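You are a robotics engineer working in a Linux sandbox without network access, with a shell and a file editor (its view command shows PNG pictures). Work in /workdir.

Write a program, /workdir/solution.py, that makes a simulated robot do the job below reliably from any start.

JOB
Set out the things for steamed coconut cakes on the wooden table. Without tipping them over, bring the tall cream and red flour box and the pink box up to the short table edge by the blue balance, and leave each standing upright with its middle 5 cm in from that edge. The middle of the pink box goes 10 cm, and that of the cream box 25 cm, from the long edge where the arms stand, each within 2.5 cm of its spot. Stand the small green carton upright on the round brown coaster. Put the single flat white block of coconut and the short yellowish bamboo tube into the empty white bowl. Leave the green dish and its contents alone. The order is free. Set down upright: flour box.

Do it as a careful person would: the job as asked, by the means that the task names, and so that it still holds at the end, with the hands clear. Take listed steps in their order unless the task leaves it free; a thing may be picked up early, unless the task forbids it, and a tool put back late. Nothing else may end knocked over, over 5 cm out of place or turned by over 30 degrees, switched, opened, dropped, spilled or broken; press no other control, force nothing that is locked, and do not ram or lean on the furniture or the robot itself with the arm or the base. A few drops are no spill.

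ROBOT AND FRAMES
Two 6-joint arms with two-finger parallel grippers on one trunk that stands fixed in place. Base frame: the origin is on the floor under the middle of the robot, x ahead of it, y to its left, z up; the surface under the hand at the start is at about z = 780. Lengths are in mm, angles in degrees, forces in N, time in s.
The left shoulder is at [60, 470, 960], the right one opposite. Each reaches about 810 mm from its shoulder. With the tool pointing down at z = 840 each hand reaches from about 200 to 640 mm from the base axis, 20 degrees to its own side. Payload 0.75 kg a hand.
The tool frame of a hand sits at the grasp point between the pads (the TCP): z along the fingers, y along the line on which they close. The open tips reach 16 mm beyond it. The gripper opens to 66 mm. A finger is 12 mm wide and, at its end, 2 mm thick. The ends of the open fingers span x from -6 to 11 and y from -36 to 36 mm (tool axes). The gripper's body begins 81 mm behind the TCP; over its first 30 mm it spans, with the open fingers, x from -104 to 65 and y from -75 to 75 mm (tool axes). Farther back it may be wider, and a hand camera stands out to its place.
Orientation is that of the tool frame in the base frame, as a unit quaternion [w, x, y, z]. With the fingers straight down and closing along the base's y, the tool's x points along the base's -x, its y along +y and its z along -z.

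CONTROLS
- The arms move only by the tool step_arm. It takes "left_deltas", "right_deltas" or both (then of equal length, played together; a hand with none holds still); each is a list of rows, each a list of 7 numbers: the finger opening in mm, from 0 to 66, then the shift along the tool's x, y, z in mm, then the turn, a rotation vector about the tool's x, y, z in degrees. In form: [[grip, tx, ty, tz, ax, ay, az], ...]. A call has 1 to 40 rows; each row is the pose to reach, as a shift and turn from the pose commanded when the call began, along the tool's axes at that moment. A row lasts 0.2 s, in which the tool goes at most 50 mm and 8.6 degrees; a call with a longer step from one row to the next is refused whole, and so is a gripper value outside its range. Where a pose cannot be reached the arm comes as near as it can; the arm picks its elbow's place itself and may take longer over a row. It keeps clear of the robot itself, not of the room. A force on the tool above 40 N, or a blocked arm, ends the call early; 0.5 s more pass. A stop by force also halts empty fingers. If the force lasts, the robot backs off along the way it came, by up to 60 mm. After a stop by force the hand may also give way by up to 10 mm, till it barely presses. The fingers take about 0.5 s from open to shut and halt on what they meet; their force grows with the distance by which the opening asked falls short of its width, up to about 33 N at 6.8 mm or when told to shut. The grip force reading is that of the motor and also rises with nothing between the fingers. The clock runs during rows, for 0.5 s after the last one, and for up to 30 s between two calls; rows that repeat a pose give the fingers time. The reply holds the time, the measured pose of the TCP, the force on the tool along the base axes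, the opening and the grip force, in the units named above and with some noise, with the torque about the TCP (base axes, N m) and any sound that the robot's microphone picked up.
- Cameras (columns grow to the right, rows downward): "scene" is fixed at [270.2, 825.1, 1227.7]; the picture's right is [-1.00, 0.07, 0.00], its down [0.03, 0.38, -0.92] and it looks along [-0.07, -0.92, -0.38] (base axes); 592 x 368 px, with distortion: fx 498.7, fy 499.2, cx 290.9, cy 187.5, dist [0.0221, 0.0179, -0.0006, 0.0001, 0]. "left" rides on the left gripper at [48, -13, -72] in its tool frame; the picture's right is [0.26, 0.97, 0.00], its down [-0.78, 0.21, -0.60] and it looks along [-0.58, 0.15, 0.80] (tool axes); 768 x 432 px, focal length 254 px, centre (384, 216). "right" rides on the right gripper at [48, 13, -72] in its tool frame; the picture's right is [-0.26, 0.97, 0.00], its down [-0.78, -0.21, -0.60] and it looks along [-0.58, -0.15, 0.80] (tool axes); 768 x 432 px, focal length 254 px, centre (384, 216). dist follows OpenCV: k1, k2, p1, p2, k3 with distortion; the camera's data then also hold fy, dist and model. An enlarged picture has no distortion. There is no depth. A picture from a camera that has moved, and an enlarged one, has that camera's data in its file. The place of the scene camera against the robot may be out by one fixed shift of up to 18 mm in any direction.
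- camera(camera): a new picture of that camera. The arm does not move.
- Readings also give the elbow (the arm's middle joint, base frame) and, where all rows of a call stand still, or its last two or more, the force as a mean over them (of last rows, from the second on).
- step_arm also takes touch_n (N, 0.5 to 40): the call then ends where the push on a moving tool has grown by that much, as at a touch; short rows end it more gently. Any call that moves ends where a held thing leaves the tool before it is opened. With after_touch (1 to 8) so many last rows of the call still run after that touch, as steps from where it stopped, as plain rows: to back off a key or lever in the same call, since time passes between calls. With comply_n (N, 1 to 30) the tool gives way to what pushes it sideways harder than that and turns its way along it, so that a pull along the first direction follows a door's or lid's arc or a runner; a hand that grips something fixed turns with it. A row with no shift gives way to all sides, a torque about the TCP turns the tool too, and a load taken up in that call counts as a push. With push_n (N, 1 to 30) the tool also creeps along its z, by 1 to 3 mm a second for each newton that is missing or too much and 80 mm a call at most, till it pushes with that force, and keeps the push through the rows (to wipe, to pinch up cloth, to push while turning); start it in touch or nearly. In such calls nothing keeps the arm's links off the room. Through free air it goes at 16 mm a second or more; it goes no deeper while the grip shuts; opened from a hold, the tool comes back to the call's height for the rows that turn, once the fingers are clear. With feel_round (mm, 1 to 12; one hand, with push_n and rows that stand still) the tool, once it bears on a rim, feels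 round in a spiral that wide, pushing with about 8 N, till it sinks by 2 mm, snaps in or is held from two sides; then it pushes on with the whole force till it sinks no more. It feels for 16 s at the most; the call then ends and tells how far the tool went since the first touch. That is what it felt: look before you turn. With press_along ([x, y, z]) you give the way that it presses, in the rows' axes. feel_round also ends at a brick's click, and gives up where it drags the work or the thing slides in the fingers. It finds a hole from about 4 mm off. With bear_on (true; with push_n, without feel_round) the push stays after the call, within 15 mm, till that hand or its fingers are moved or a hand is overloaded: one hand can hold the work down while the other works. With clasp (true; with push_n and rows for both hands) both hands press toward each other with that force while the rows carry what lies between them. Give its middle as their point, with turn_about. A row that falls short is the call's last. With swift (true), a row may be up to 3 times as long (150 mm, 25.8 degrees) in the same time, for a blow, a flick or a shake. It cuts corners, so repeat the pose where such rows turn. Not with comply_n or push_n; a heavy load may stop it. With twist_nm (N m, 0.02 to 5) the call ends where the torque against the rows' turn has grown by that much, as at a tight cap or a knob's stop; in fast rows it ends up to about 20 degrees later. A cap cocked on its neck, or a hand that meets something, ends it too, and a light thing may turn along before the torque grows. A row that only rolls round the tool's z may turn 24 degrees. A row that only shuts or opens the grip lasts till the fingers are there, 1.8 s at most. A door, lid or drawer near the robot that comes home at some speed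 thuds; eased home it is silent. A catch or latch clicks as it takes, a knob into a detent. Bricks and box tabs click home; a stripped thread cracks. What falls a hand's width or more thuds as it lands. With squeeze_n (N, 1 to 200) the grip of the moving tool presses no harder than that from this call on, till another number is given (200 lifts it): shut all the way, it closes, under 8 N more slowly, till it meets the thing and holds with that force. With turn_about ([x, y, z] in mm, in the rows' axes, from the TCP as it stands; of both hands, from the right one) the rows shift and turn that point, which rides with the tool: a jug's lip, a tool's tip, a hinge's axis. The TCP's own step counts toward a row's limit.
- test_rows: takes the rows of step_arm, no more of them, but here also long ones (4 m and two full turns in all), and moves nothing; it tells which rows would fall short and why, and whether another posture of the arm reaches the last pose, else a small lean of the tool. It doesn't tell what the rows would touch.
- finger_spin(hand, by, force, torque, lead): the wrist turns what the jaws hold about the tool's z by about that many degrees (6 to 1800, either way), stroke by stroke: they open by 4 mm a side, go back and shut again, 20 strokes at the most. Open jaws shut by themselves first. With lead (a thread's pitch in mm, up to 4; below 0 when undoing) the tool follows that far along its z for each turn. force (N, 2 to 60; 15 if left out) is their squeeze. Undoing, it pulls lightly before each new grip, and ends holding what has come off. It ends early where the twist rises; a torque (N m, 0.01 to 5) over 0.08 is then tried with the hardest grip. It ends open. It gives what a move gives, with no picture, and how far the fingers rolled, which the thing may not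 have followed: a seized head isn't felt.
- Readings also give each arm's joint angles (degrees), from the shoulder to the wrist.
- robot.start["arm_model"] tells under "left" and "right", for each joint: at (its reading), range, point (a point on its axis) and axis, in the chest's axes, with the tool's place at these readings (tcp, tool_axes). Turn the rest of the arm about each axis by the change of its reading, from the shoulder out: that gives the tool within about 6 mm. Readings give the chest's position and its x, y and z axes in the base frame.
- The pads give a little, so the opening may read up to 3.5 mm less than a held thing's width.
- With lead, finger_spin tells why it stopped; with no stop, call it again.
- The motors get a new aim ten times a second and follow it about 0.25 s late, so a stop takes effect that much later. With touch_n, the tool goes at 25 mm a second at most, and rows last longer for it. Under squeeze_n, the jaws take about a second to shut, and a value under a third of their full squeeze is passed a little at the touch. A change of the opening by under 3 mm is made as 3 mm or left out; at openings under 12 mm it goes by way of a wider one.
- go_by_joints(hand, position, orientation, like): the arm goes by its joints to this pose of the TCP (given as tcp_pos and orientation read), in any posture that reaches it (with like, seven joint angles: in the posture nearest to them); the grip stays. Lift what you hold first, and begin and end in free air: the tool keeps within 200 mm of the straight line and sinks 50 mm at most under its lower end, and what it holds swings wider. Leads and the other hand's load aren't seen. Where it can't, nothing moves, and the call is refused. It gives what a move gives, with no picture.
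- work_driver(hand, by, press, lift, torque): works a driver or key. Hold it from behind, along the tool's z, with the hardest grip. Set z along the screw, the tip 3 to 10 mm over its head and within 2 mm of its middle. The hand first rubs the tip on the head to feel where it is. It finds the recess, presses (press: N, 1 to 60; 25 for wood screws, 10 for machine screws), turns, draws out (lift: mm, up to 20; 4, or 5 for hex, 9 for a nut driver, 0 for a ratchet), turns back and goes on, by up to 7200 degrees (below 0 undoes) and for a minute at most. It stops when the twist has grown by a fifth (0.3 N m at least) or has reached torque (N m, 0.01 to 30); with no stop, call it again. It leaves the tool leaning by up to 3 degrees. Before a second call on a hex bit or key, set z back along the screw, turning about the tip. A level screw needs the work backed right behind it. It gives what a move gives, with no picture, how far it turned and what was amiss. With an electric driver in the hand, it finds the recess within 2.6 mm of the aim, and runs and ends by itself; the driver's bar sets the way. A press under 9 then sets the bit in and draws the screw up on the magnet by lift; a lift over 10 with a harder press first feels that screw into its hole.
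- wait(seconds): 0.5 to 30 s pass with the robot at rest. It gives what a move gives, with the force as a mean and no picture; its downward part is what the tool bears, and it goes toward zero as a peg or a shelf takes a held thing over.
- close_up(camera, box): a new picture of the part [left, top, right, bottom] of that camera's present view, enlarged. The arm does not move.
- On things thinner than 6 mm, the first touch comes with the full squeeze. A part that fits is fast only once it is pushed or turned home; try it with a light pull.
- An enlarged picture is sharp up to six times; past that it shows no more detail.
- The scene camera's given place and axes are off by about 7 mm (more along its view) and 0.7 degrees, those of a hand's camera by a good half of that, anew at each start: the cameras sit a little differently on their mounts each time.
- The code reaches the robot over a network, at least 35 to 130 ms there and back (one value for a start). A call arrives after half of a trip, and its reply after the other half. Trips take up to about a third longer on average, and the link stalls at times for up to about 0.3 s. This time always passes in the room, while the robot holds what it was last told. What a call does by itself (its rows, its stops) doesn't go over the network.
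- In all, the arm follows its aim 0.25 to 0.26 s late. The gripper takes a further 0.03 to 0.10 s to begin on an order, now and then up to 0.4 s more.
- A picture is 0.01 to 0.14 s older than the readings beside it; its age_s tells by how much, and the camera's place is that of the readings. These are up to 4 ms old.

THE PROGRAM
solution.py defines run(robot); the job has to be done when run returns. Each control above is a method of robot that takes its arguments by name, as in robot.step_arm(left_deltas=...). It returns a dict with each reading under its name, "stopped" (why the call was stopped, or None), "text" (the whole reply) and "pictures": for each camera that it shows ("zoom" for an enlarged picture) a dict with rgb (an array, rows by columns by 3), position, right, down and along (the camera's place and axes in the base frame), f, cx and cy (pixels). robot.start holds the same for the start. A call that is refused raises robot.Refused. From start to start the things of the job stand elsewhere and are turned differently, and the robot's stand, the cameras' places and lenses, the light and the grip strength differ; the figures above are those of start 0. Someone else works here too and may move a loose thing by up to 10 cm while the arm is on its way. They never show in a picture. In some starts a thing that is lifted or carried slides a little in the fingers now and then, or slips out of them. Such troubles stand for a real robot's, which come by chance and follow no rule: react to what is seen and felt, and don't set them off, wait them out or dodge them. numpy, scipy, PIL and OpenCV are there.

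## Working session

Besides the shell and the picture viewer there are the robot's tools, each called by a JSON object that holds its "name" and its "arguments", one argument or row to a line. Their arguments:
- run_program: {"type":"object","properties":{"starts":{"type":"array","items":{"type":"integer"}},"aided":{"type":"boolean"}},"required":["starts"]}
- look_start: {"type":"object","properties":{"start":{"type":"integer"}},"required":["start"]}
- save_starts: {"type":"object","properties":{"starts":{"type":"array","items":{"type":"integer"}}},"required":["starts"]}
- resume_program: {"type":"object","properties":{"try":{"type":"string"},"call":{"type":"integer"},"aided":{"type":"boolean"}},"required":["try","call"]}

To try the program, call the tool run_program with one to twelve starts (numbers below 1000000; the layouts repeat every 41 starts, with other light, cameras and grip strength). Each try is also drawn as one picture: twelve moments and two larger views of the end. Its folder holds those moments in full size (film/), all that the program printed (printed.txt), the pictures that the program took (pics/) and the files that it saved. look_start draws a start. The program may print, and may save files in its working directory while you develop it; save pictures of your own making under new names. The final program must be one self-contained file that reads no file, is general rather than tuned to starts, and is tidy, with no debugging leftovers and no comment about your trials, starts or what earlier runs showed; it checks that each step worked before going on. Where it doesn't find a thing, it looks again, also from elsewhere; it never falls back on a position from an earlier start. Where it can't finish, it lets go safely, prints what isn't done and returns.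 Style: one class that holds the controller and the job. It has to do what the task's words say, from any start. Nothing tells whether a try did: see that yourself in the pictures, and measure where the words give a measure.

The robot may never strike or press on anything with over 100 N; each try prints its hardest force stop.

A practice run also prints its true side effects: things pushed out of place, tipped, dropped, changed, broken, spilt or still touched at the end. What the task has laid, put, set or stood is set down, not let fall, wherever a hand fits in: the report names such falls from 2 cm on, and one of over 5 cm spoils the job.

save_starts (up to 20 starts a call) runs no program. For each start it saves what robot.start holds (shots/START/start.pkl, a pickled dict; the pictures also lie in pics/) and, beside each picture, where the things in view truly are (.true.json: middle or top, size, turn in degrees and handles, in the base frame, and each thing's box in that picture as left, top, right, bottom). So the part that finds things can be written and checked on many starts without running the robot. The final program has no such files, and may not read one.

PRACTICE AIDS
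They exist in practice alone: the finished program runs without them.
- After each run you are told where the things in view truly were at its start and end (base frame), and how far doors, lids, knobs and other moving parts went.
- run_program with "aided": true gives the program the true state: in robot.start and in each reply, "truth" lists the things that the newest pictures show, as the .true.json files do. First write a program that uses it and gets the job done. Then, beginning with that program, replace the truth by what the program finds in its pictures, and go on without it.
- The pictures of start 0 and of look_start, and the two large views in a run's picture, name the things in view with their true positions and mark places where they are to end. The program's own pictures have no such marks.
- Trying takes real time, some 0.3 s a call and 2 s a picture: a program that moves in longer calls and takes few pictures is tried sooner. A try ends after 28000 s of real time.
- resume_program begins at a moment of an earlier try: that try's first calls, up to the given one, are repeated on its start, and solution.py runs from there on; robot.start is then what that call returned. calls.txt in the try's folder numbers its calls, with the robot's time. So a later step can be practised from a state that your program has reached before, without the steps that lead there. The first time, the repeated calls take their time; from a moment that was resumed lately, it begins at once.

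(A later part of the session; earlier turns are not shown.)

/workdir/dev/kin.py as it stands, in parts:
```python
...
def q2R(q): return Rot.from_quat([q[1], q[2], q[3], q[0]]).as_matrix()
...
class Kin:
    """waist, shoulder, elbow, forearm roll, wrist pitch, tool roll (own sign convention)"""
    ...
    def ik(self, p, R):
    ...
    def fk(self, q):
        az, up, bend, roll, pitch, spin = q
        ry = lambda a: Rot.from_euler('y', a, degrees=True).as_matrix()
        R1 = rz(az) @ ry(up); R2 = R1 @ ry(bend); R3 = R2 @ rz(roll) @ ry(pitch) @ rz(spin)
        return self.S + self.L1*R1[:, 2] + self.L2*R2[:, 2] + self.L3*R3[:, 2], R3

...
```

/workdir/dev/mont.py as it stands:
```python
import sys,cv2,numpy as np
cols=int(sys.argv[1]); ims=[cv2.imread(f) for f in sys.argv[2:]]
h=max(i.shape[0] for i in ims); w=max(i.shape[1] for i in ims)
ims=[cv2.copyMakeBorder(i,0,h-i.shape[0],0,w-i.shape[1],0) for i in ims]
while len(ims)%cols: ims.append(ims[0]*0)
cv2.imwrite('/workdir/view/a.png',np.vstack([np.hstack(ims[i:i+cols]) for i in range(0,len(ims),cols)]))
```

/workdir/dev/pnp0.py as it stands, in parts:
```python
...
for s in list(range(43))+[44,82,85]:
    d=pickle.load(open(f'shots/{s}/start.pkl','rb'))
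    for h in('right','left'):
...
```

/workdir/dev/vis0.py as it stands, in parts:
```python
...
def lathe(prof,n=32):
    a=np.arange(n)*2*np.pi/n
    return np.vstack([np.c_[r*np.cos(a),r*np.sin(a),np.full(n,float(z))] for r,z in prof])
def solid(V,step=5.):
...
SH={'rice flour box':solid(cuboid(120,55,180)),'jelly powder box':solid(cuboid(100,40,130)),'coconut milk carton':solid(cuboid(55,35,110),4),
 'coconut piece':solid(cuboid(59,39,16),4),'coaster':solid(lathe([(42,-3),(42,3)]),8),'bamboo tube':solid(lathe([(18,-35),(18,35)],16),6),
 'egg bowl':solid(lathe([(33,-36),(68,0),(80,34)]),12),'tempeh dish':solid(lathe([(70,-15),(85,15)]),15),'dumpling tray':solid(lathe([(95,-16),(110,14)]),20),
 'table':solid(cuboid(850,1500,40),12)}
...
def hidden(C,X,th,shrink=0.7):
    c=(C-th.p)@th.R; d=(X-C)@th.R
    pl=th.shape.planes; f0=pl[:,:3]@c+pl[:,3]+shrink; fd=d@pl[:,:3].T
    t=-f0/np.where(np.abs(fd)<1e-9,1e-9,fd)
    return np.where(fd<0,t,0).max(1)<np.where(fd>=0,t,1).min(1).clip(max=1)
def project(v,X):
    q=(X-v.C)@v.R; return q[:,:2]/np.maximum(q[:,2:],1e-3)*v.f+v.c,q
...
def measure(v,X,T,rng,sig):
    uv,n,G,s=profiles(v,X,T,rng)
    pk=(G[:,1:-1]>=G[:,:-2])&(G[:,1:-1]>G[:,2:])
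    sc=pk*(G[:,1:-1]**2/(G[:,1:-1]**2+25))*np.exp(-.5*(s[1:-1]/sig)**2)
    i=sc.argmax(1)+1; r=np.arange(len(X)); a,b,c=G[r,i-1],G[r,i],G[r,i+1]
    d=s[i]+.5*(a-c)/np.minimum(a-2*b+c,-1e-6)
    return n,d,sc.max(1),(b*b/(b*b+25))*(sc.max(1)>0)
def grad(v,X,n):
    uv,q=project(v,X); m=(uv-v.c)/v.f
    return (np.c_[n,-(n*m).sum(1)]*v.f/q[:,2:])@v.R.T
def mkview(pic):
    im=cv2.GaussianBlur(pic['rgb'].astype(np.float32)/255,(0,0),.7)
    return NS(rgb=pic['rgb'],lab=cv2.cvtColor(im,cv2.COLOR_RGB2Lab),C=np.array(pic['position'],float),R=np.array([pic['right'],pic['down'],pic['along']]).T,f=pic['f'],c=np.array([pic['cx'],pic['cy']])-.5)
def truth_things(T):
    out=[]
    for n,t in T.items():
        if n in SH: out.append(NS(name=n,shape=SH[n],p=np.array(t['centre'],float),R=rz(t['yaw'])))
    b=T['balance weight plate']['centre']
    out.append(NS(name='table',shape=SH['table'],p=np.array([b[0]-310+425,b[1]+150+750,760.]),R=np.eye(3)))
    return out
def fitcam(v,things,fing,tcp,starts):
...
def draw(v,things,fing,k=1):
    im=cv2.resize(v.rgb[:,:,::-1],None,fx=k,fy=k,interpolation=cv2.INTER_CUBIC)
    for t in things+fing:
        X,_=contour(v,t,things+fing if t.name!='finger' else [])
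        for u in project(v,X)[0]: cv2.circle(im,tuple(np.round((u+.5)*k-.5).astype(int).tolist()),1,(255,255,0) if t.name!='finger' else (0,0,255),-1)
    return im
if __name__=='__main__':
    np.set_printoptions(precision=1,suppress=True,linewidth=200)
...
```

View /workdir/view/a.png

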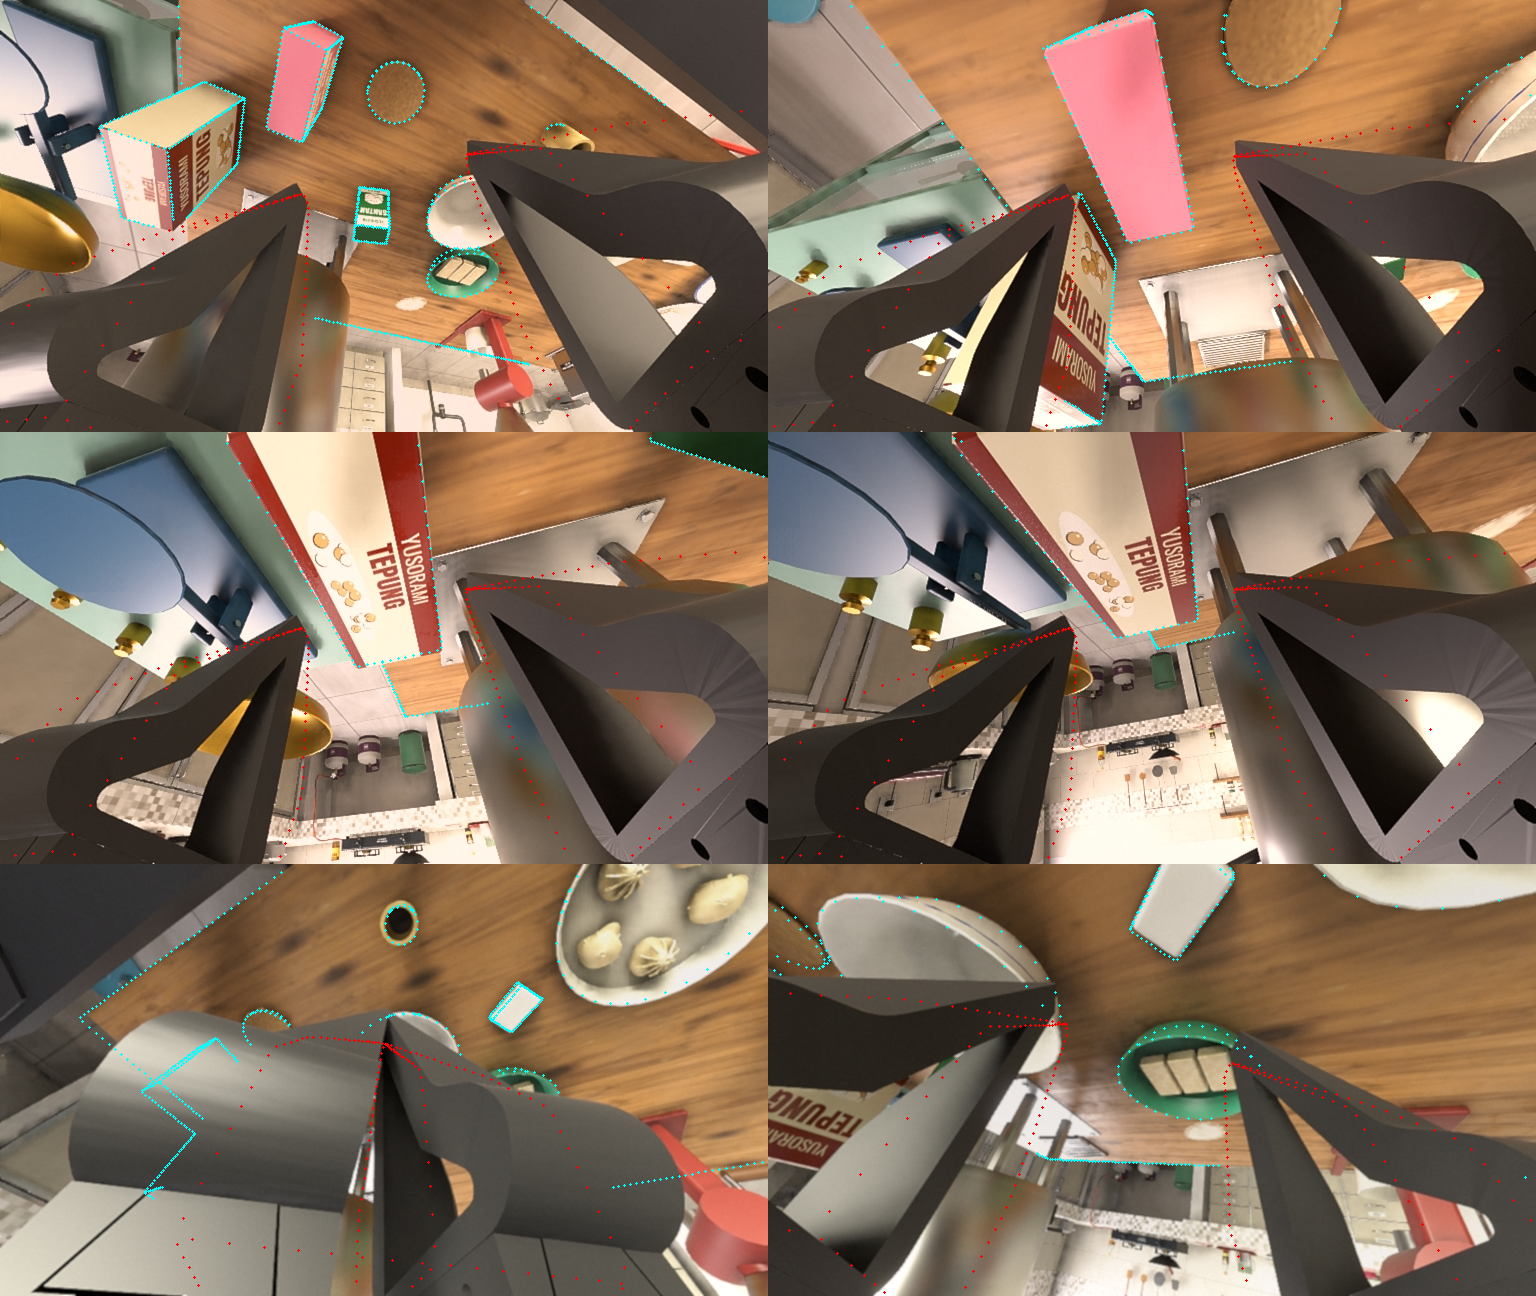

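```bash
cd /workdir; python3 -c "
import pickle,cv2,numpy as np
s,T,L=pickle.load(open('runs/006_start5/log.pkl','rb'))
o=[]
for i in (5,54,8):
    im=L[i][4]['pictures']['right']['rgb'][:,:,::-1]; print(L[i-1][4]['right_gripper_width'])
    im=(255*(im/255.)**0.6).astype(np.uint8)[112:]
    im=cv2.resize(im,None,fx=2,fy=2,interpolation=cv2.INTER_CUBIC)
    o.append(im)
cv2.imwrite('view/a.png',np.vstack(o))
"
```

```text
0.0
34.8
65.9
```

View /workdir/view/a.png

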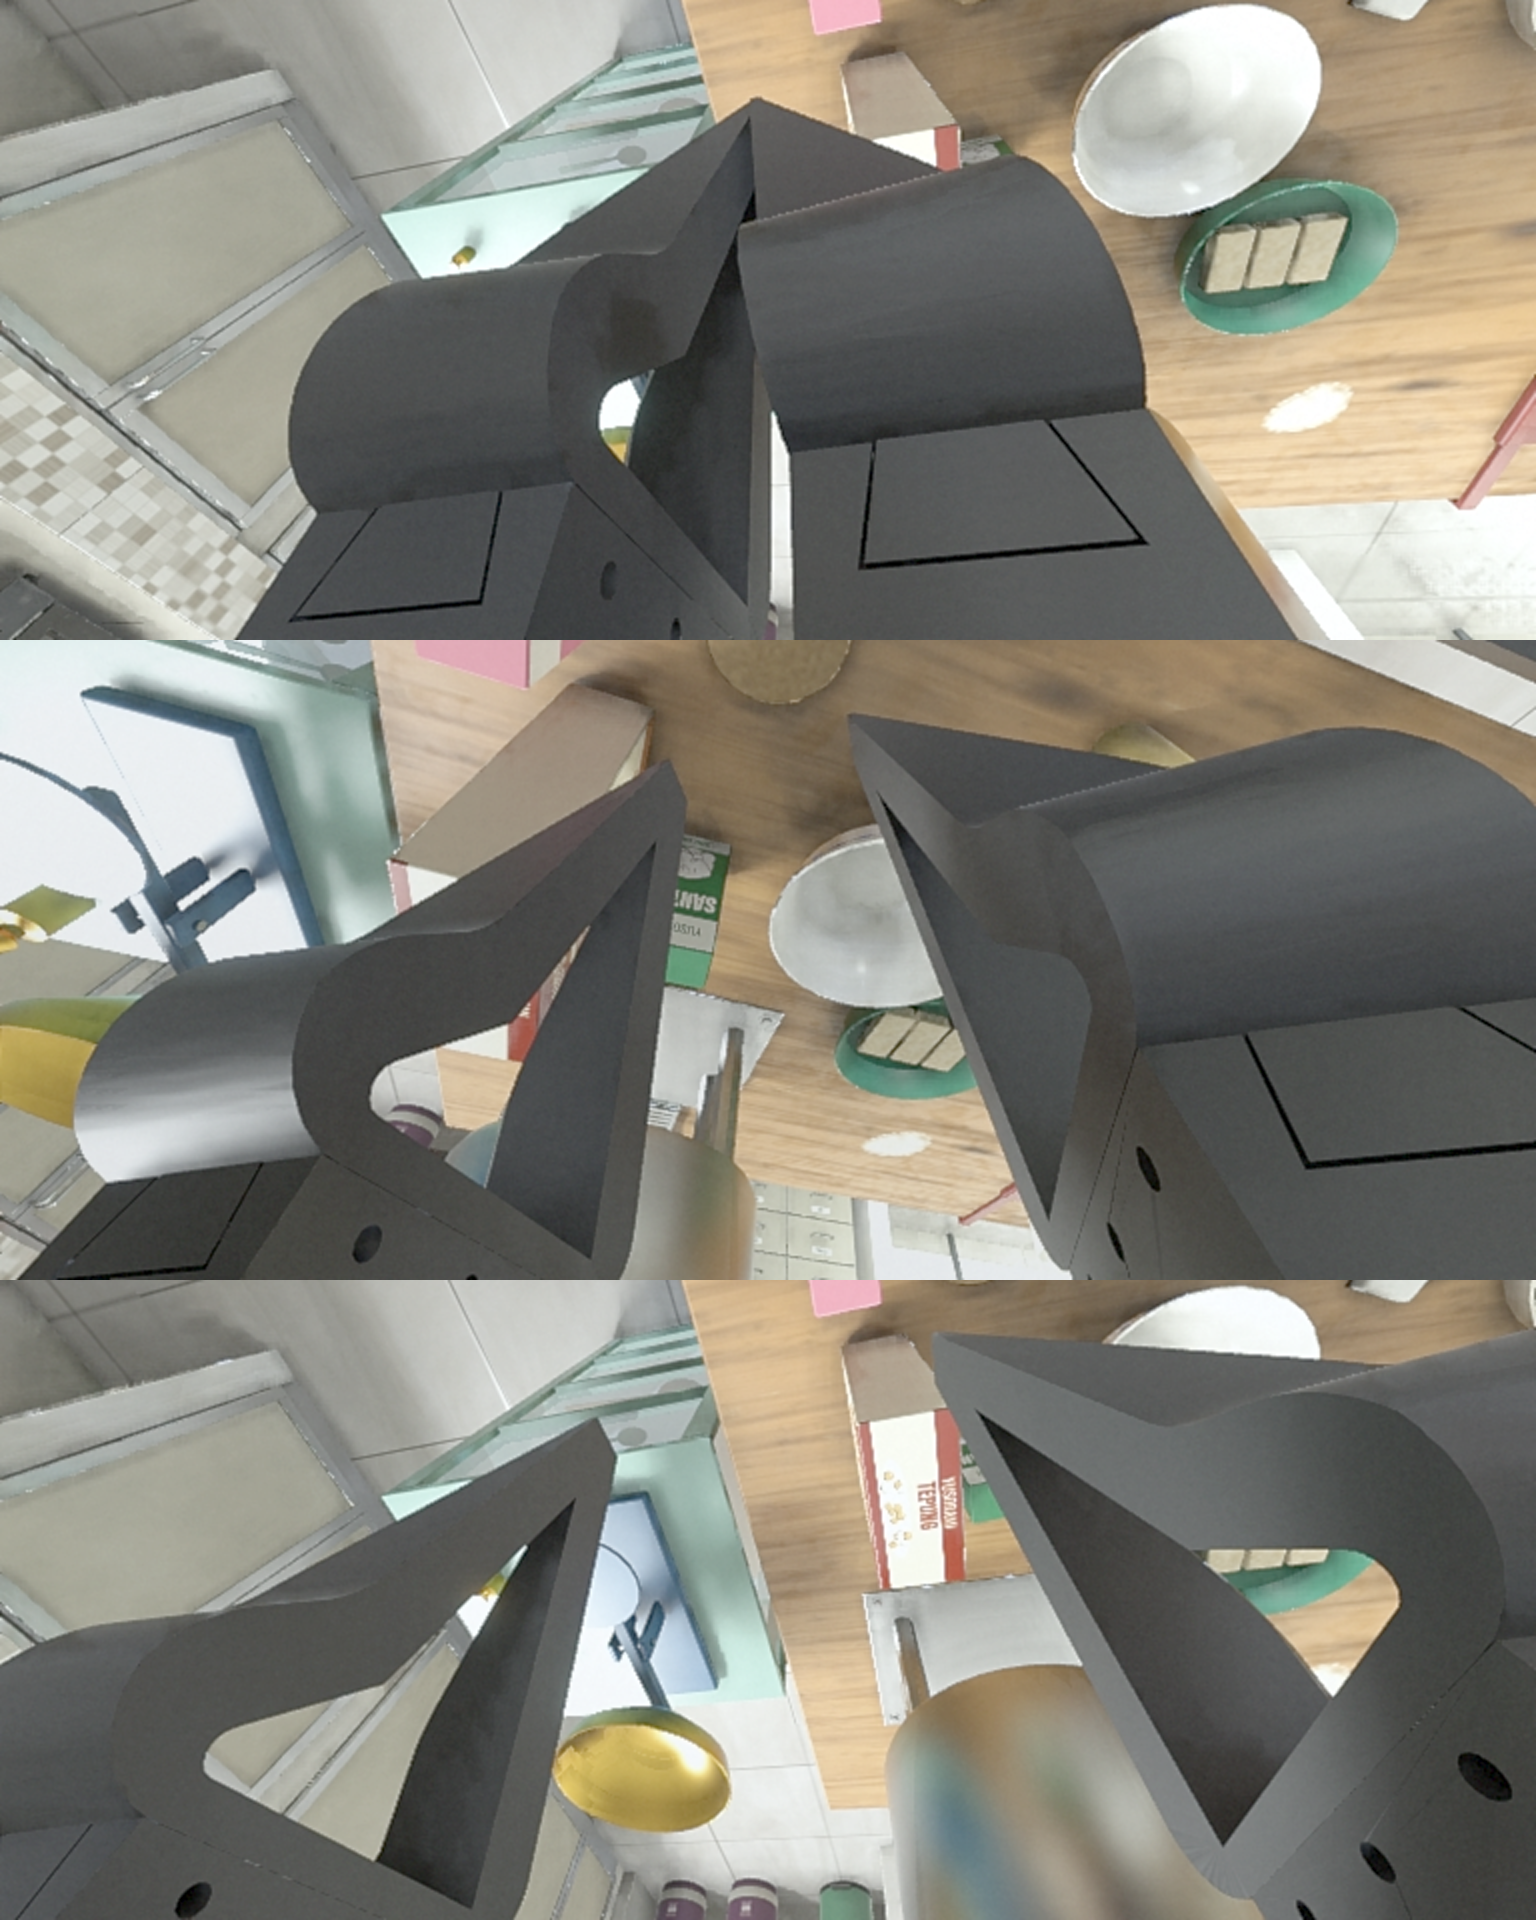

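```bash
cd /workdir; cat > dev/tri.py <<'EOF'
import pickle,sys,numpy as np
sys.path.insert(0,'dev')
from kin import *
from scipy.optimize import least_squares
np.set_printoptions(precision=1,suppress=True,linewidth=200)
s,T,L=pickle.load(open('runs/006_start5/log.pkl','rb'))
p=L[8][4]['pictures']['right']; r=L[7][4]; Rt=q2R(r['right_orientation'])
C=Rt.T@(p['position']-r['right_tcp_pos']); R=Rt.T@np.array([p['right'],p['down'],p['along']]).T
print(C,R.T*100)
W=[0,34.8,65.9]
obs={'A':[(-1,669,760),(-1,597,1417),(1,848,714),(1,932,1333)],'B':[(-1,686,798),(-1,616,1454),(1,936,1377),(1,853,754)],
'Hh':[(-1,751,118),(-1,656,841),(-1,576,1497),(1,877,790),(1,975,1408)],'Hl':[(-1,746,604),(-1,592,1260),(-1,473,1909),(1,1048,1218),(1,1224,1845)],
'Ki':[(-1,686,356),(-1,512,1020),(-1,383,1682)],'Ko':[(-1,672,250),(-1,495,924),(-1,360,1590),(1,965,824),(1,1165,1427)],
'Bi':[(-1,571,483),(-1,322,1152),(-1,143,1813),(1,790,452),(1,1138,1047),(1,1503,1636)],'Bo':[(-1,318,512),(-1,106,1182),(1,1146,407)]}
names=list(obs)
def cam(x): return C+x[:3],Rot.from_rotvec(x[3:6],degrees=True).as_matrix()@R
def px(u,v): return np.array([(u+.5)/2-.5,112+(v%640+.5)/2-.5]),W[v//640]
def res(x):
    c,Rc=cam(x); o=[]
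    for i,n in enumerate(names):
        for sd,u,v in obs[n]:
            uv,w=px(u,v); X=x[6+3*i:9+3*i].copy(); X[1]=sd*(X[1]+w/2); q=(X-c)@Rc
            o+=list(q[:2]/q[2]*254.5+[383.5,215.5]-uv)
    return np.r_[o,x[:3]/4,x[3:6]/.4]
r=least_squares(res,np.r_[np.zeros(6),np.tile([5,1,0],len(names))])
print(r.x[:6],np.abs(r.fun).max())
for i,n in enumerate(names): print(n,r.x[6+3*i:9+3*i])
c,Rc=cam(r.x)
def line(pairs):
    N=[];D=[]
    for sd,a,b in pairs:
        (ua,w),(ub,_)=px(*a),px(*b); f=lambda u:Rc@np.r_[(u-[383.5,215.5])/254.5,1]
        n=np.cross(f(ua),f(ub)); n/=np.linalg.norm(n); cc=c.copy(); cc[1]=sd*cc[1]-w/2; n[1]*=sd; N.append(n); D.append(n@cc)
    N=np.array(N);D=np.array(D)
    for z in(15,0,-15,-30):
        xy=np.linalg.lstsq(N[:,:2],D-N[:,2]*z,rcond=None)[0]; print('  z',z,xy,N[:,:2]@xy+N[:,2]*z-D)
print('upper'); line([(1,(758,99),(935,172)),(1,(852,714),(1180,768)),(1,(937,1333),(1380,1366)),(-1,(750,99),(512,264)),(-1,(666,760),(365,940))])
print('lower'); line([(1,(853,754),(1040,1238)),(1,(936,1377),(1200,1870)),(-1,(686,798),(633,1230)),(-1,(616,1454),(532,1865))])
EOF
python3 dev/tri.py
```

```text
[ 48.2  13.9 -71.4] [[-25.7  96.6  -0.1]
 [-77.5 -20.6 -59.7]
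 [-57.7 -15.2  80.2]]
[-0.  -1.6 -0.   0.2 -0.  -0.2] 23.547309154674906
A [ 9.8 -0.4 16.9]
B [ 1.5 -0.6 16.4]
Hh [ 6.1  0.7 -0.9]
Hl [-14.7   6.3 -53.5]
Ki [ 12.4   5.1 -41.7]
Ko [ 20.9   4.4 -36.5]
Bi [ 21.2   6.8 -56.9]
Bo [ 21.4  24.5 -57.1]
upper
  z 15 [10.7 -0. ] [-0.1  0.1 -0.1 -0.3  0.2]
  z 0 [13.8  6.5] [-0.1  0.2 -0.1 -0.2  0.2]
  z -15 [16.8 13.1] [-0.1  0.3 -0.1 -0.2  0.3]
  z -30 [19.8 19.7] [-0.2  0.4 -0.  -0.1  0.3]
lower
  z 15 [ 0.3 -0.2] [-0.  -0.1 -0.2  0.1]
  z 0 [-5.2  1.3] [-0.  -0.1 -0.2  0.1]
  z -15 [-10.8   2.9] [-0.1 -0.  -0.3  0.2]
  z -30 [-16.3   4.5] [-0.1 -0.  -0.3  0.2]
```

```bash
cd /workdir; cat > dev/mount.py <<'EOF'
import sys,glob; sys.path.insert(0,'dev')
from vis0 import *
np.set_printoptions(precision=1,suppress=True,linewidth=200)
WEDGE=np.array([[10,0,16.5],[1,0,16.5],[10,.7,16.5],[1,.7,16.5],[18.6,3.4,-25],[18.8,17.5,-25],[-14.5,4,-25],[-14.5,17.5,-25]],float)
ROOT=np.array([[x,y,z] for x,z in((21,-36),(26,-43),(27,-49),(25,-54),(22,-58),(22,-70),(-20,-70),(-24,-50),(-15,-25),(18,-25)) for y in(4,25 if z<-30 else 18)],float)
def fingers(w,wedge=WEDGE):
    return [NS(name='finger',shape=solid(V*[1,sd,1]+[0,sd*w/2,0],2.),p=np.zeros(3),R=np.eye(3),kind=k,side=sd) for sd in(-1,1) for k,V in(('w',wedge),('r',ROOT))]
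def edgemap(v,sig):
    gx=cv2.Sobel(v.lab,-1,1,0,scale=1/8); gy=cv2.Sobel(v.lab,-1,0,1,scale=1/8)
    a,b,c=(gx*gx).sum(2),(gx*gy).sum(2),(gy*gy).sum(2)
    return cv2.GaussianBlur(np.dstack([a-c,2*b])/(a+c+6)[...,None],(0,0),sig)
def fcont(v,F):
    Xs,Ts=[],[]
    for f in F:
        if f.kind=='w':
            s=f.shape; c=v.C-s.P; k=(((s.A*c).sum(1)>0)!=((s.B*c).sum(1)>0))&(s.P[:,2]>-22)
            X,T=s.P[k],s.T[k]
            for o in F:
                if o is not f: m=~hidden(v.C,X,o,-1.5); X,T=X[m],T[m]
            Xs.append(X);Ts.append(T)
    return np.vstack(Xs),np.vstack(Ts)
def toolview(pic,r,h):
    v=mkview(pic); Rt=q2R(r[h+'_orientation']); v.C=Rt.T@(v.C-r[h+'_tcp_pos']); v.R=Rt.T@v.R; return v
def fitmount(v,w,wedge=WEDGE):
    F=fingers(w,wedge); C0,R0=v.C.copy(),v.R.copy()
    X,T=fcont(v,F); M=edgemap(v,1.5)
    g=np.stack(np.meshgrid(np.arange(-11,11.1,1),np.arange(-11,11.1,1),np.arange(-14,14.1,2)),-1).reshape(-1,3); d=g@R0.T
    uv=project(v,(X[None]-d[:,None]).reshape(-1,3))[0].reshape(len(g),-1,2)
    t=project(v,(X[None]+T*.5-d[:,None]).reshape(-1,3))[0].reshape(len(g),-1,2)-uv; t/=np.linalg.norm(t,axis=2,keepdims=True)
    m=cv2.remap(M,uv[...,0].astype(np.float32),uv[...,1].astype(np.float32),cv2.INTER_LINEAR)
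    sc=(m[...,0]*(t[...,1]**2-t[...,0]**2)-m[...,1]*2*t[...,0]*t[...,1]).mean(1)
    x=np.r_[d[sc.argmax()],0,0,0]; W=np.diag(1/np.r_[[5.]*3,[np.radians(.4)]*3]**2)
    for sig in(2,2,1.5,1,1,1):
        v.C=C0+x[:3]; v.R=Rot.from_rotvec(x[3:]).as_matrix()@R0
        X,T=fcont(v,F); n,dd,_,st=measure(v,X,T,int(3*sig+2),sig*1.5); gg=grad(v,X,n); J=-np.c_[gg,np.cross(X-v.C,gg)]; dx=np.zeros(6)
        for _ in range(4):
            ww=st/(1+((dd-J@dx)/sig)**2)**2*.3; H=J.T@(J*ww[:,None])+W; dx=np.linalg.solve(H,J.T@(ww*dd)-W@x)
        x+=dx
    v.C=C0+x[:3]; v.R=Rot.from_rotvec(x[3:]).as_matrix()@R0
    return x,sc.max(),np.mean(st*np.exp(-.5*dd**2)),(X,gg,dd-J@dx,ww,J),F
if __name__=='__main__':
    A={'left':[],'right':[]}; D=[]
    for s in sorted(int(f.split('/')[1]) for f in glob.glob('shots/*/start.pkl')):
        d=pickle.load(open(f'shots/{s}/start.pkl','rb'))
        for h in A:
            v=toolview(d['pictures'][h],d,h); C0=v.C.copy(); x,a,b,dat,F=fitmount(v,d[h+'_gripper_width'])
            A[h].append(np.r_[C0,x[:3],v.C,np.degrees(x[3:]),a*10,b*10]); D.append(dat)
            if s in(13,3,8,20): cv2.imwrite(f'view/m{s}{h[0]}.png',draw(v,[],F))
    for h in A:
        a=np.array(A[h]); print(h,'given C, dx, C, rot, scores\n mean',a.mean(0),'\n sd  ',a.std(0),'\n min ',a.min(0),'\n max ',a.max(0))
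EOF
python3 dev/mount.py; cd view; python3 ../dev/mont.py 2 m13l.png m13r.png m8l.png m8r.png
```

```text
left given C, dx, C, rot, scores
 mean [ 48.3 -12.7 -72.3   2.1   0.1  -1.   50.4 -12.6 -73.3   0.    0.   -0.1   6.    6.8] 
 sd   [0.8 0.6 0.8 3.5 2.4 4.4 3.3 2.3 4.2 0.1 0.1 0.2 0.5 0.5] 
 min  [ 44.7 -13.8 -72.8  -7.6  -6.6 -14.1  40.8 -19.  -81.4  -0.2  -0.1  -0.5   5.1   5.4] 
 max  [ 49.4 -11.3 -67.2   9.4   3.8   9.4  55.9  -8.4 -63.1   0.2   0.2   0.3   7.    7.9]
right given C, dx, C, rot, scores
 mean [ 48.4  12.9 -71.6   2.1   0.   -1.5  50.5  12.9 -73.1  -0.1   0.1   0.2   6.2   7.3] 
 sd   [0.6 0.6 0.4 2.8 2.8 4.3 2.8 2.7 4.2 0.1 0.1 0.2 0.5 0.6] 
 min  [ 47.3  11.8 -72.1  -4.8  -5.9 -12.5  44.3   6.6 -81.6  -0.3  -0.1  -0.2   5.2   5.7] 
 max  [ 49.6  13.9 -69.2   7.6   5.1   9.   55.1  17.4 -62.4   0.1   0.3   0.6   7.1   8.2]
```

View /workdir/view/a.png

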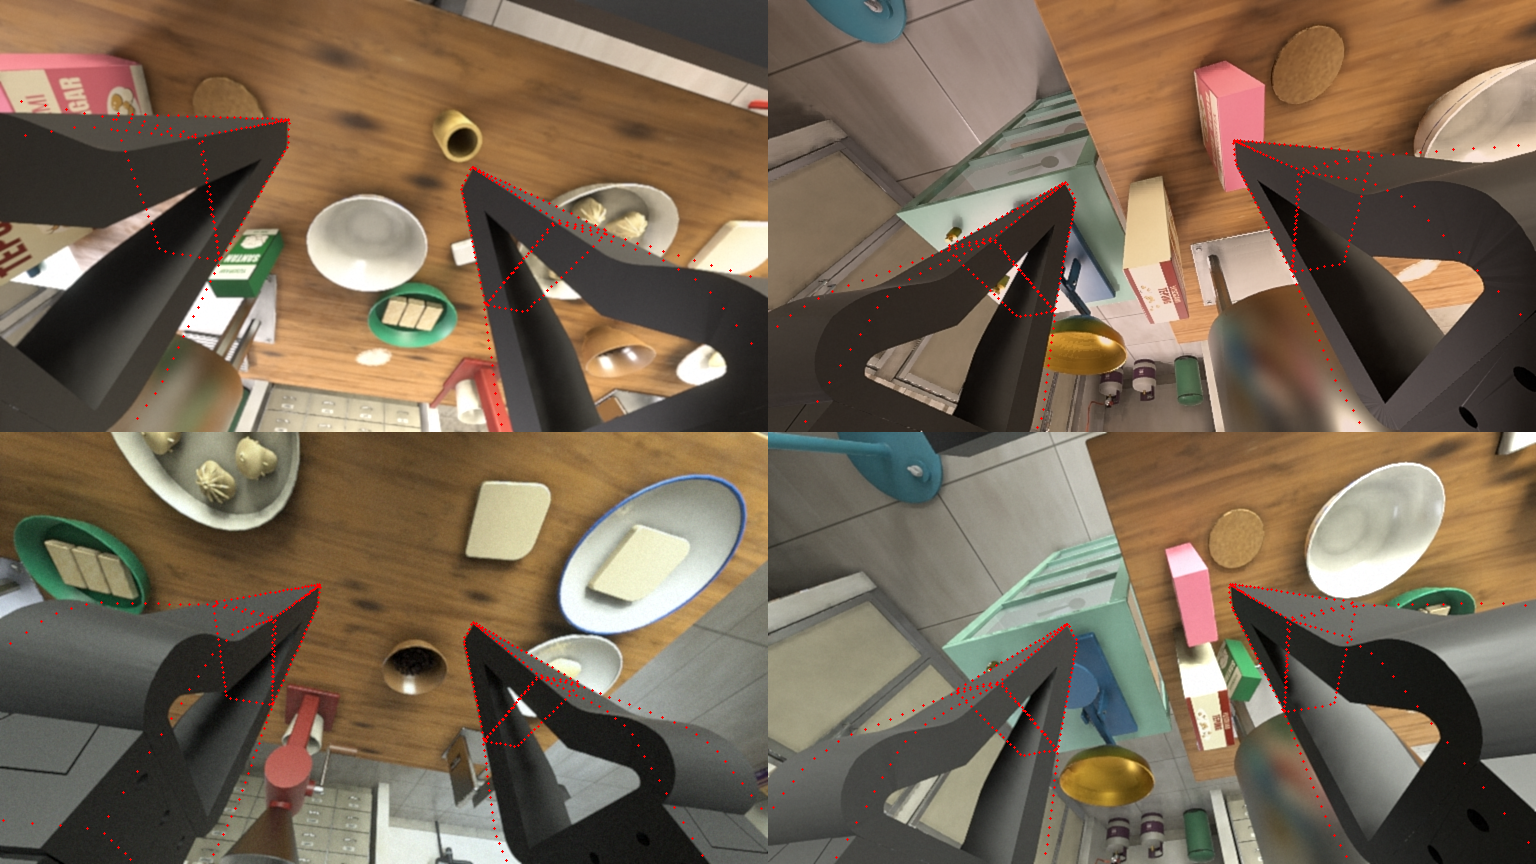

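```bash
cd /workdir; cat > dev/calib.py <<'EOF'
import sys; sys.path.insert(0,'dev')
import mount
from mount import *
mount.WEDGE+=[-2.1,0,.5]; mount.ROOT+=[-2.1,0,.5]
SH['bamboo tube']=solid(lathe([(19.5,-35),(19.5,35)],16),6)
SH['dumpling tray']=solid(lathe([(95,-16),(110,14)]),40)
for d in sys.argv[1:]:
    s,T,L=pickle.load(open(d+'/log.pkl','rb')); things=truth_things(T)
    K={h:Kin(s,h) for h in('left','right')}; last={h:np.zeros(6) for h in K}; out=[]; MT={}
    for h in K:
        v=toolview(s['pictures'][h],s,h); fitmount(v,s[h+'_gripper_width']); MT[h]=(v.C,v.R); print(h,v.C)
    for i,e in enumerate(L):
        if e[0]!='cam': continue
        h=e[1]; r=[a for a in L[:i] if a[0]=="wait"][-1][4]; v=mkview(e[4]['pictures'][h]); tcp=np.array(r[h+'_tcp_pos']); Rt=q2R(r[h+'_orientation'])
        v.C=tcp+Rt@MT[h][0]; v.R=Rt@MT[h][1]
        fing=fingers(r[h+'_gripper_width'])
        for f in fing: f.p=tcp.copy(); f.R=Rt.copy()
        rs=np.random.RandomState(0); st=[last[h],np.zeros(6)]+[np.r_[0,0,0,rs.randn(3)*.04] for _ in range(5)]
        x,sc,sd=fitcam(v,things,fing,tcp,st); last[h]=x
        q=K[h].ik(tcp,Rt)[0][0]
        cv2.imwrite(f'view/f{i}.png',draw(v,things,fing))
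        out.append(NS(i=i,h=h,q=q,tcp=tcp,Rt=Rt,x=x,sc=sc,sd=sd,C=v.C,R=v.R,w=r[h+'_gripper_width']))
    pickle.dump(out,open(d+'/cams.pkl','wb'))
EOF
python3 dev/calib.py runs/006_start13 runs/006_start16 runs/006_start5
cat > dev/errmodel.py <<'EOF'
import sys; sys.path.insert(0,'dev')
from vis0 import *
np.set_printoptions(precision=2,suppress=True,linewidth=200)
def jac(K,q):
    p,R=K.fk(q); J=[]
    for j in range(6):
        d=np.zeros(6); d[j]=.01; p2,R2=K.fk(q+d); J.append(np.r_[(p2-p)/.01,Rot.from_matrix(R2@R.T).as_rotvec(degrees=True)/.01])
    return np.array(J).T
for d in sys.argv[1:]:
    s,T,L=pickle.load(open(d+'/log.pkl','rb')); O=pickle.load(open(d+'/cams.pkl','rb'))
    for h in('right','left'):
        K=Kin(s,h); o=[a for a in O if a.h==h and a.sc>.5]
        y=np.array([np.r_[a.x[:3],np.degrees(a.x[3:])] for a in o]); w=np.array([1/np.r_[np.hypot(a.sd[:3],.4),np.hypot(np.degrees(a.sd[3:]),.1)] for a in o])
        Z=np.zeros((3,3))
        B={'base':lambda a:np.eye(6),'tool':lambda a:np.block([[a.Rt,Z],[Z,a.Rt]]),'joint':lambda a:jac(K,a.q),
           'jrot':lambda a:jac(K,a.q)*np.r_[0,0,0,1,1,1][:,None],'jpos':lambda a:jac(K,a.q)*np.r_[1,1,1,0,0,0][:,None]*.2,'bt':lambda a:np.eye(6)[:,:3]}
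        for m in(['base'],['tool'],['joint'],['joint','bt'],['joint','tool'],['joint','tool','base'],['jrot','jpos'],['jrot','jpos','tool']):
            A=np.array([np.hstack([B[k](a) for k in m]) for a in o]); n=A.shape[2]
            x=np.linalg.lstsq(np.vstack([(A*w[...,None]).reshape(-1,n),np.eye(n)/5]),np.r_[(y*w).ravel(),np.zeros(n)],rcond=None)[0]
            r=y-A@x; print(d[-7:],h[0],'+'.join(m).ljust(16),'chi %.2f'%np.sqrt(((r*w)**2).mean()),np.sqrt((r**2).mean(0)),x if m in(['joint'],['joint','tool'],['joint','bt']) else '')
EOF
python3 dev/errmodel.py runs/006_start13 runs/006_start16 runs/006_start5
```

```text
left [ 39.9  -9.2 -69.2]
right [ 47.6  13.1 -72.5]
left [ 49.1 -13.7 -71.4]
right [ 48.3  10.  -71.1]
left [ 48.1 -15.1 -70.4]
right [ 46.7  13.1 -73.9]
start13 r base             chi 2.84 [1.43 1.55 1.71 0.81 0.29 0.44] 
start13 r tool             chi 3.44 [1.81 1.61 1.98 1.04 0.65 0.33] 
start13 r joint            chi 1.93 [1.39 1.91 1.79 0.28 0.16 0.17] [ 0.69 -1.6   1.83 -0.29 -2.91  0.25]
start13 r joint+bt         chi 1.00 [0.79 0.55 0.73 0.2  0.17 0.17] [ 0.13 -0.38  0.45 -0.31 -2.81 -0.31 -8.19  0.43  0.87]
start13 r joint+tool       chi 1.56 [1.39 1.64 1.31 0.25 0.13 0.16] [ 0.37 -1.1   1.44 -0.35 -2.93 -0.03  3.03  1.64 -1.82 -0.13 -0.08 -0.03]
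start13 r joint+tool+base  chi 0.84 [0.75 0.6  0.82 0.17 0.11 0.14] 
start13 r jrot+jpos        chi 1.82 [1.16 1.78 1.42 0.2  0.17 0.16] 
start13 r jrot+jpos+tool   chi 1.47 [1.1  1.57 1.27 0.2  0.14 0.15] 
start13 l base             chi 3.97 [1.69 2.64 0.89 0.48 0.73 1.12] 
start13 l tool             chi 7.31 [1.91 2.25 0.97 1.73 2.99 1.32] 
start13 l joint            chi 1.51 [1.79 1.65 1.34 0.35 0.59 0.18] [ 1.74 -0.86  0.63 -4.62 -0.28  1.74]
start13 l joint+bt         chi 1.33 [1.45 1.64 1.28 0.32 0.61 0.16] [ 1.12 -0.62  0.25 -4.57 -0.16  1.12  2.49  4.6  -0.23]
start13 l joint+tool       chi 1.41 [1.37 1.69 1.31 0.35 0.64 0.16] [ 1.79 -0.69  0.22 -4.54  0.13  0.88  0.92 -0.49  0.62  0.18 -0.21  0.88]
start13 l joint+tool+base  chi 1.12 [0.8  1.67 1.25 0.3  0.41 0.13] 
start13 l jrot+jpos        chi 1.37 [1.57 1.82 1.18 0.31 0.62 0.16] 
start13 l jrot+jpos+tool   chi 1.31 [1.21 1.82 1.19 0.3  0.58 0.16] 
start16 r base             chi 3.36 [2.73 2.54 1.54 0.6  0.49 0.41] 
start16 r tool             chi 4.04 [3.53 2.13 2.12 0.83 0.95 0.23] 
start16 r joint            chi 2.56 [1.67 2.63 1.02 0.17 0.23 0.14] [ 0.98 -0.8   0.59 -0.37 -1.92  1.17]
start16 r joint+bt         chi 0.94 [1.12 0.58 0.72 0.12 0.22 0.13] [ 0.09  0.29 -0.43 -0.41 -2.2   0.32 -9.57  0.25  1.9 ]
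start16 r joint+tool       chi 1.88 [1.17 2.1  1.23 0.1  0.22 0.13] [ 0.43 -0.5   0.39 -0.29 -2.29  0.33  4.58  1.15 -1.64  0.23  0.03  0.33]
start16 r joint+tool+base  chi 0.82 [1.08 0.58 0.52 0.09 0.24 0.13] 
start16 r jrot+jpos        chi 2.37 [1.5  2.61 1.08 0.11 0.21 0.14] 
start16 r jrot+jpos+tool   chi 1.85 [1.05 2.03 1.37 0.09 0.22 0.13] 
start16 l base             chi 3.53 [1.32 2.11 1.36 0.64 0.53 0.86] 
start16 l tool             chi 6.20 [2.51 2.69 1.1  1.5  2.27 1.06] 
start16 l joint            chi 1.37 [1.53 1.15 1.07 0.21 0.44 0.19] [ 1.75 -0.2  -0.12 -3.56  1.36 -3.4 ]
start16 l joint+bt         chi 1.25 [1.36 0.86 1.02 0.22 0.45 0.18] [ 1.34 -0.23 -0.31 -3.52  1.58 -3.8   2.26  2.39 -1.37]
start16 l joint+tool       chi 1.31 [1.46 1.06 1.11 0.19 0.39 0.2 ] [ 1.78 -0.08 -0.27 -3.64  1.4  -1.67  0.74  0.3  -0.17 -0.11 -0.04 -1.67]
start16 l joint+tool+base  chi 1.12 [1.15 0.86 0.99 0.18 0.24 0.17] 
start16 l jrot+jpos        chi 1.35 [1.38 1.23 1.02 0.21 0.44 0.18] 
start16 l jrot+jpos+tool   chi 1.26 [1.35 1.11 1.   0.18 0.33 0.2 ] 
_start5 r base             chi 2.04 [0.84 0.88 0.5  0.57 0.32 0.27] 
_start5 r tool             chi 2.24 [1.   0.93 0.51 0.36 0.67 0.39] 
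_start5 r joint            chi 1.27 [0.87 1.03 0.83 0.21 0.21 0.16] [ 0.66  0.5  -0.81 -1.39  1.49 -2.04]
_start5 r joint+bt         chi 1.14 [0.88 0.72 0.63 0.17 0.2  0.19] [ 0.41  0.18  0.01 -1.39  1.   -2.25  0.71  2.67  2.53]
_start5 r joint+tool       chi 1.02 [0.75 0.84 0.72 0.16 0.15 0.12] [ 0.46  0.4  -0.41 -1.1   0.98 -1.12 -0.35  0.32 -1.64  0.45 -0.08 -1.12]
_start5 r joint+tool+base  chi 0.82 [0.61 0.52 0.59 0.13 0.11 0.12] 
_start5 r jrot+jpos        chi 1.02 [0.65 0.9  0.51 0.14 0.18 0.15] 
_start5 r jrot+jpos+tool   chi 0.90 [0.62 0.83 0.48 0.12 0.13 0.12] 
_start5 l base             chi 1.53 [0.87 0.98 0.62 0.24 0.31 0.39] 
_start5 l tool             chi 2.32 [0.81 0.9  0.58 0.57 0.94 0.42] 
_start5 l joint            chi 0.96 [0.78 1.   0.68 0.13 0.34 0.07] [ 0.43 -0.33  0.32 -1.33 -0.23  0.84]
_start5 l joint+bt         chi 0.84 [0.65 0.5  0.64 0.12 0.34 0.09] [ 0.44 -0.22 -0.29 -1.34  0.24  0.86 -0.88  1.04 -2.34]
_start5 l joint+tool       chi 0.82 [0.68 0.64 0.6  0.15 0.31 0.09] [ 0.47 -0.25 -0.07 -1.37  0.25  0.44  0.59 -0.06  1.3   0.05 -0.22  0.44]
_start5 l joint+tool+base  chi 0.75 [0.56 0.47 0.6  0.13 0.25 0.11] 
_start5 l jrot+jpos        chi 0.81 [0.71 0.6  0.56 0.12 0.34 0.06] 
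_start5 l jrot+jpos+tool   chi 0.73 [0.6  0.48 0.55 0.13 0.28 0.07] 
```

```bash
cd /workdir; cat > dev/calib0.py <<'EOF'
import sys,json; sys.path.insert(0,'dev')
import mount
from mount import *
mount.WEDGE+=[-2.1,0,.5]; mount.ROOT+=[-2.1,0,.5]
SH['bamboo tube']=solid(lathe([(19.5,-35),(19.5,35)],16),6)
SH['dumpling tray']=solid(lathe([(95,-16),(110,14)]),40)
S=sorted(int(f.split('/')[1]) for f in glob.glob('shots/*/start.pkl'))
LAY={}
for s in S:
    T=LAY.setdefault(s%41,{})
    for c in('scene','left','right'):
        for t in json.load(open(f'shots/{s}/pics/000_{c}.true.json'))['things']:
            if t['name']=='tempeh slice' or t['name']=='dumpling': T.setdefault(t['name']+'s',set()).add(tuple(t['centre']))
            T[t['name']]=t
for l,T in LAY.items():
    if 'balance weight plate' not in T and 'wooden table' in T:
        c=T['wooden table']['top']; T['balance weight plate']={'centre':[c[0]-425+310,c[1]-750-150,861]}
    if 'balance weight plate' not in T: print('no table',l)
LAY[19]['balance weight plate']={'centre':[510,-500,861]}
LAY[22]['balance weight plate']={'centre':[560,-450,861]}
LAY[28]['balance weight plate']={'centre':[510,-450,861]}
LAY[30]['balance weight plate']={'centre':[510,-500,861]}
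LAY[37]['balance weight plate']={'centre':[510,-450,861]}
out=[]
for s in S:
    d=pickle.load(open(f'shots/{s}/start.pkl','rb')); things=truth_things(LAY[s%41]); tb=things[-1]
    best=None
    for h in('right','left'):
        v=toolview(d['pictures'][h],d,h); fitmount(v,d[h+'_gripper_width']); tcp=np.array(d[h+'_tcp_pos']); Rt=q2R(d[h+'_orientation'])
        v.C=tcp+Rt@v.C; v.R=Rt@v.R; fing=fingers(66)
        for f in fing: f.p=tcp.copy(); f.R=Rt.copy()
        rs=np.random.RandomState(0); st=[np.zeros(6)]+[np.r_[0,0,0,rs.randn(3)*.04] for _ in range(7)]
        x,sc,sd=fitcam(v,things,fing,tcp,st)
        out.append(NS(s=s,h=h,tcp=tcp,Rt=Rt,x=x,sc=sc,sd=sd,C=v.C,R=v.R,w=66))
        if s%41 in(19,22,28,30,37): cv2.imwrite(f'view/s{s}{h[0]}.png',draw(v,things,fing))
pickle.dump((LAY,out),open('dev/starts.pkl','wb'))
x=np.array([np.r_[o.x[:3],np.degrees(o.x[3:]),o.sc*10] for o in out]); print(x.mean(0),x.std(0),x.min(0),x.max(0))
EOF
python3 dev/calib0.py; cd view;  python3 ../dev/mont.py 2 s19r.png s22r.png s28r.png s30r.png s37r.png s37l.png
```

```text
no table 19
no table 22
no table 28
no table 30
no table 37
[-0.6 -0.7  0.6 -0.7 -0.1 -0.   6. ] [2.5 3.8 1.7 1.8 2.  2.  0.9] [ -6.4 -11.1  -3.6  -5.4  -6.   -5.5   2.3] [6.6 7.8 5.8 4.7 3.9 4.  7.2]
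```

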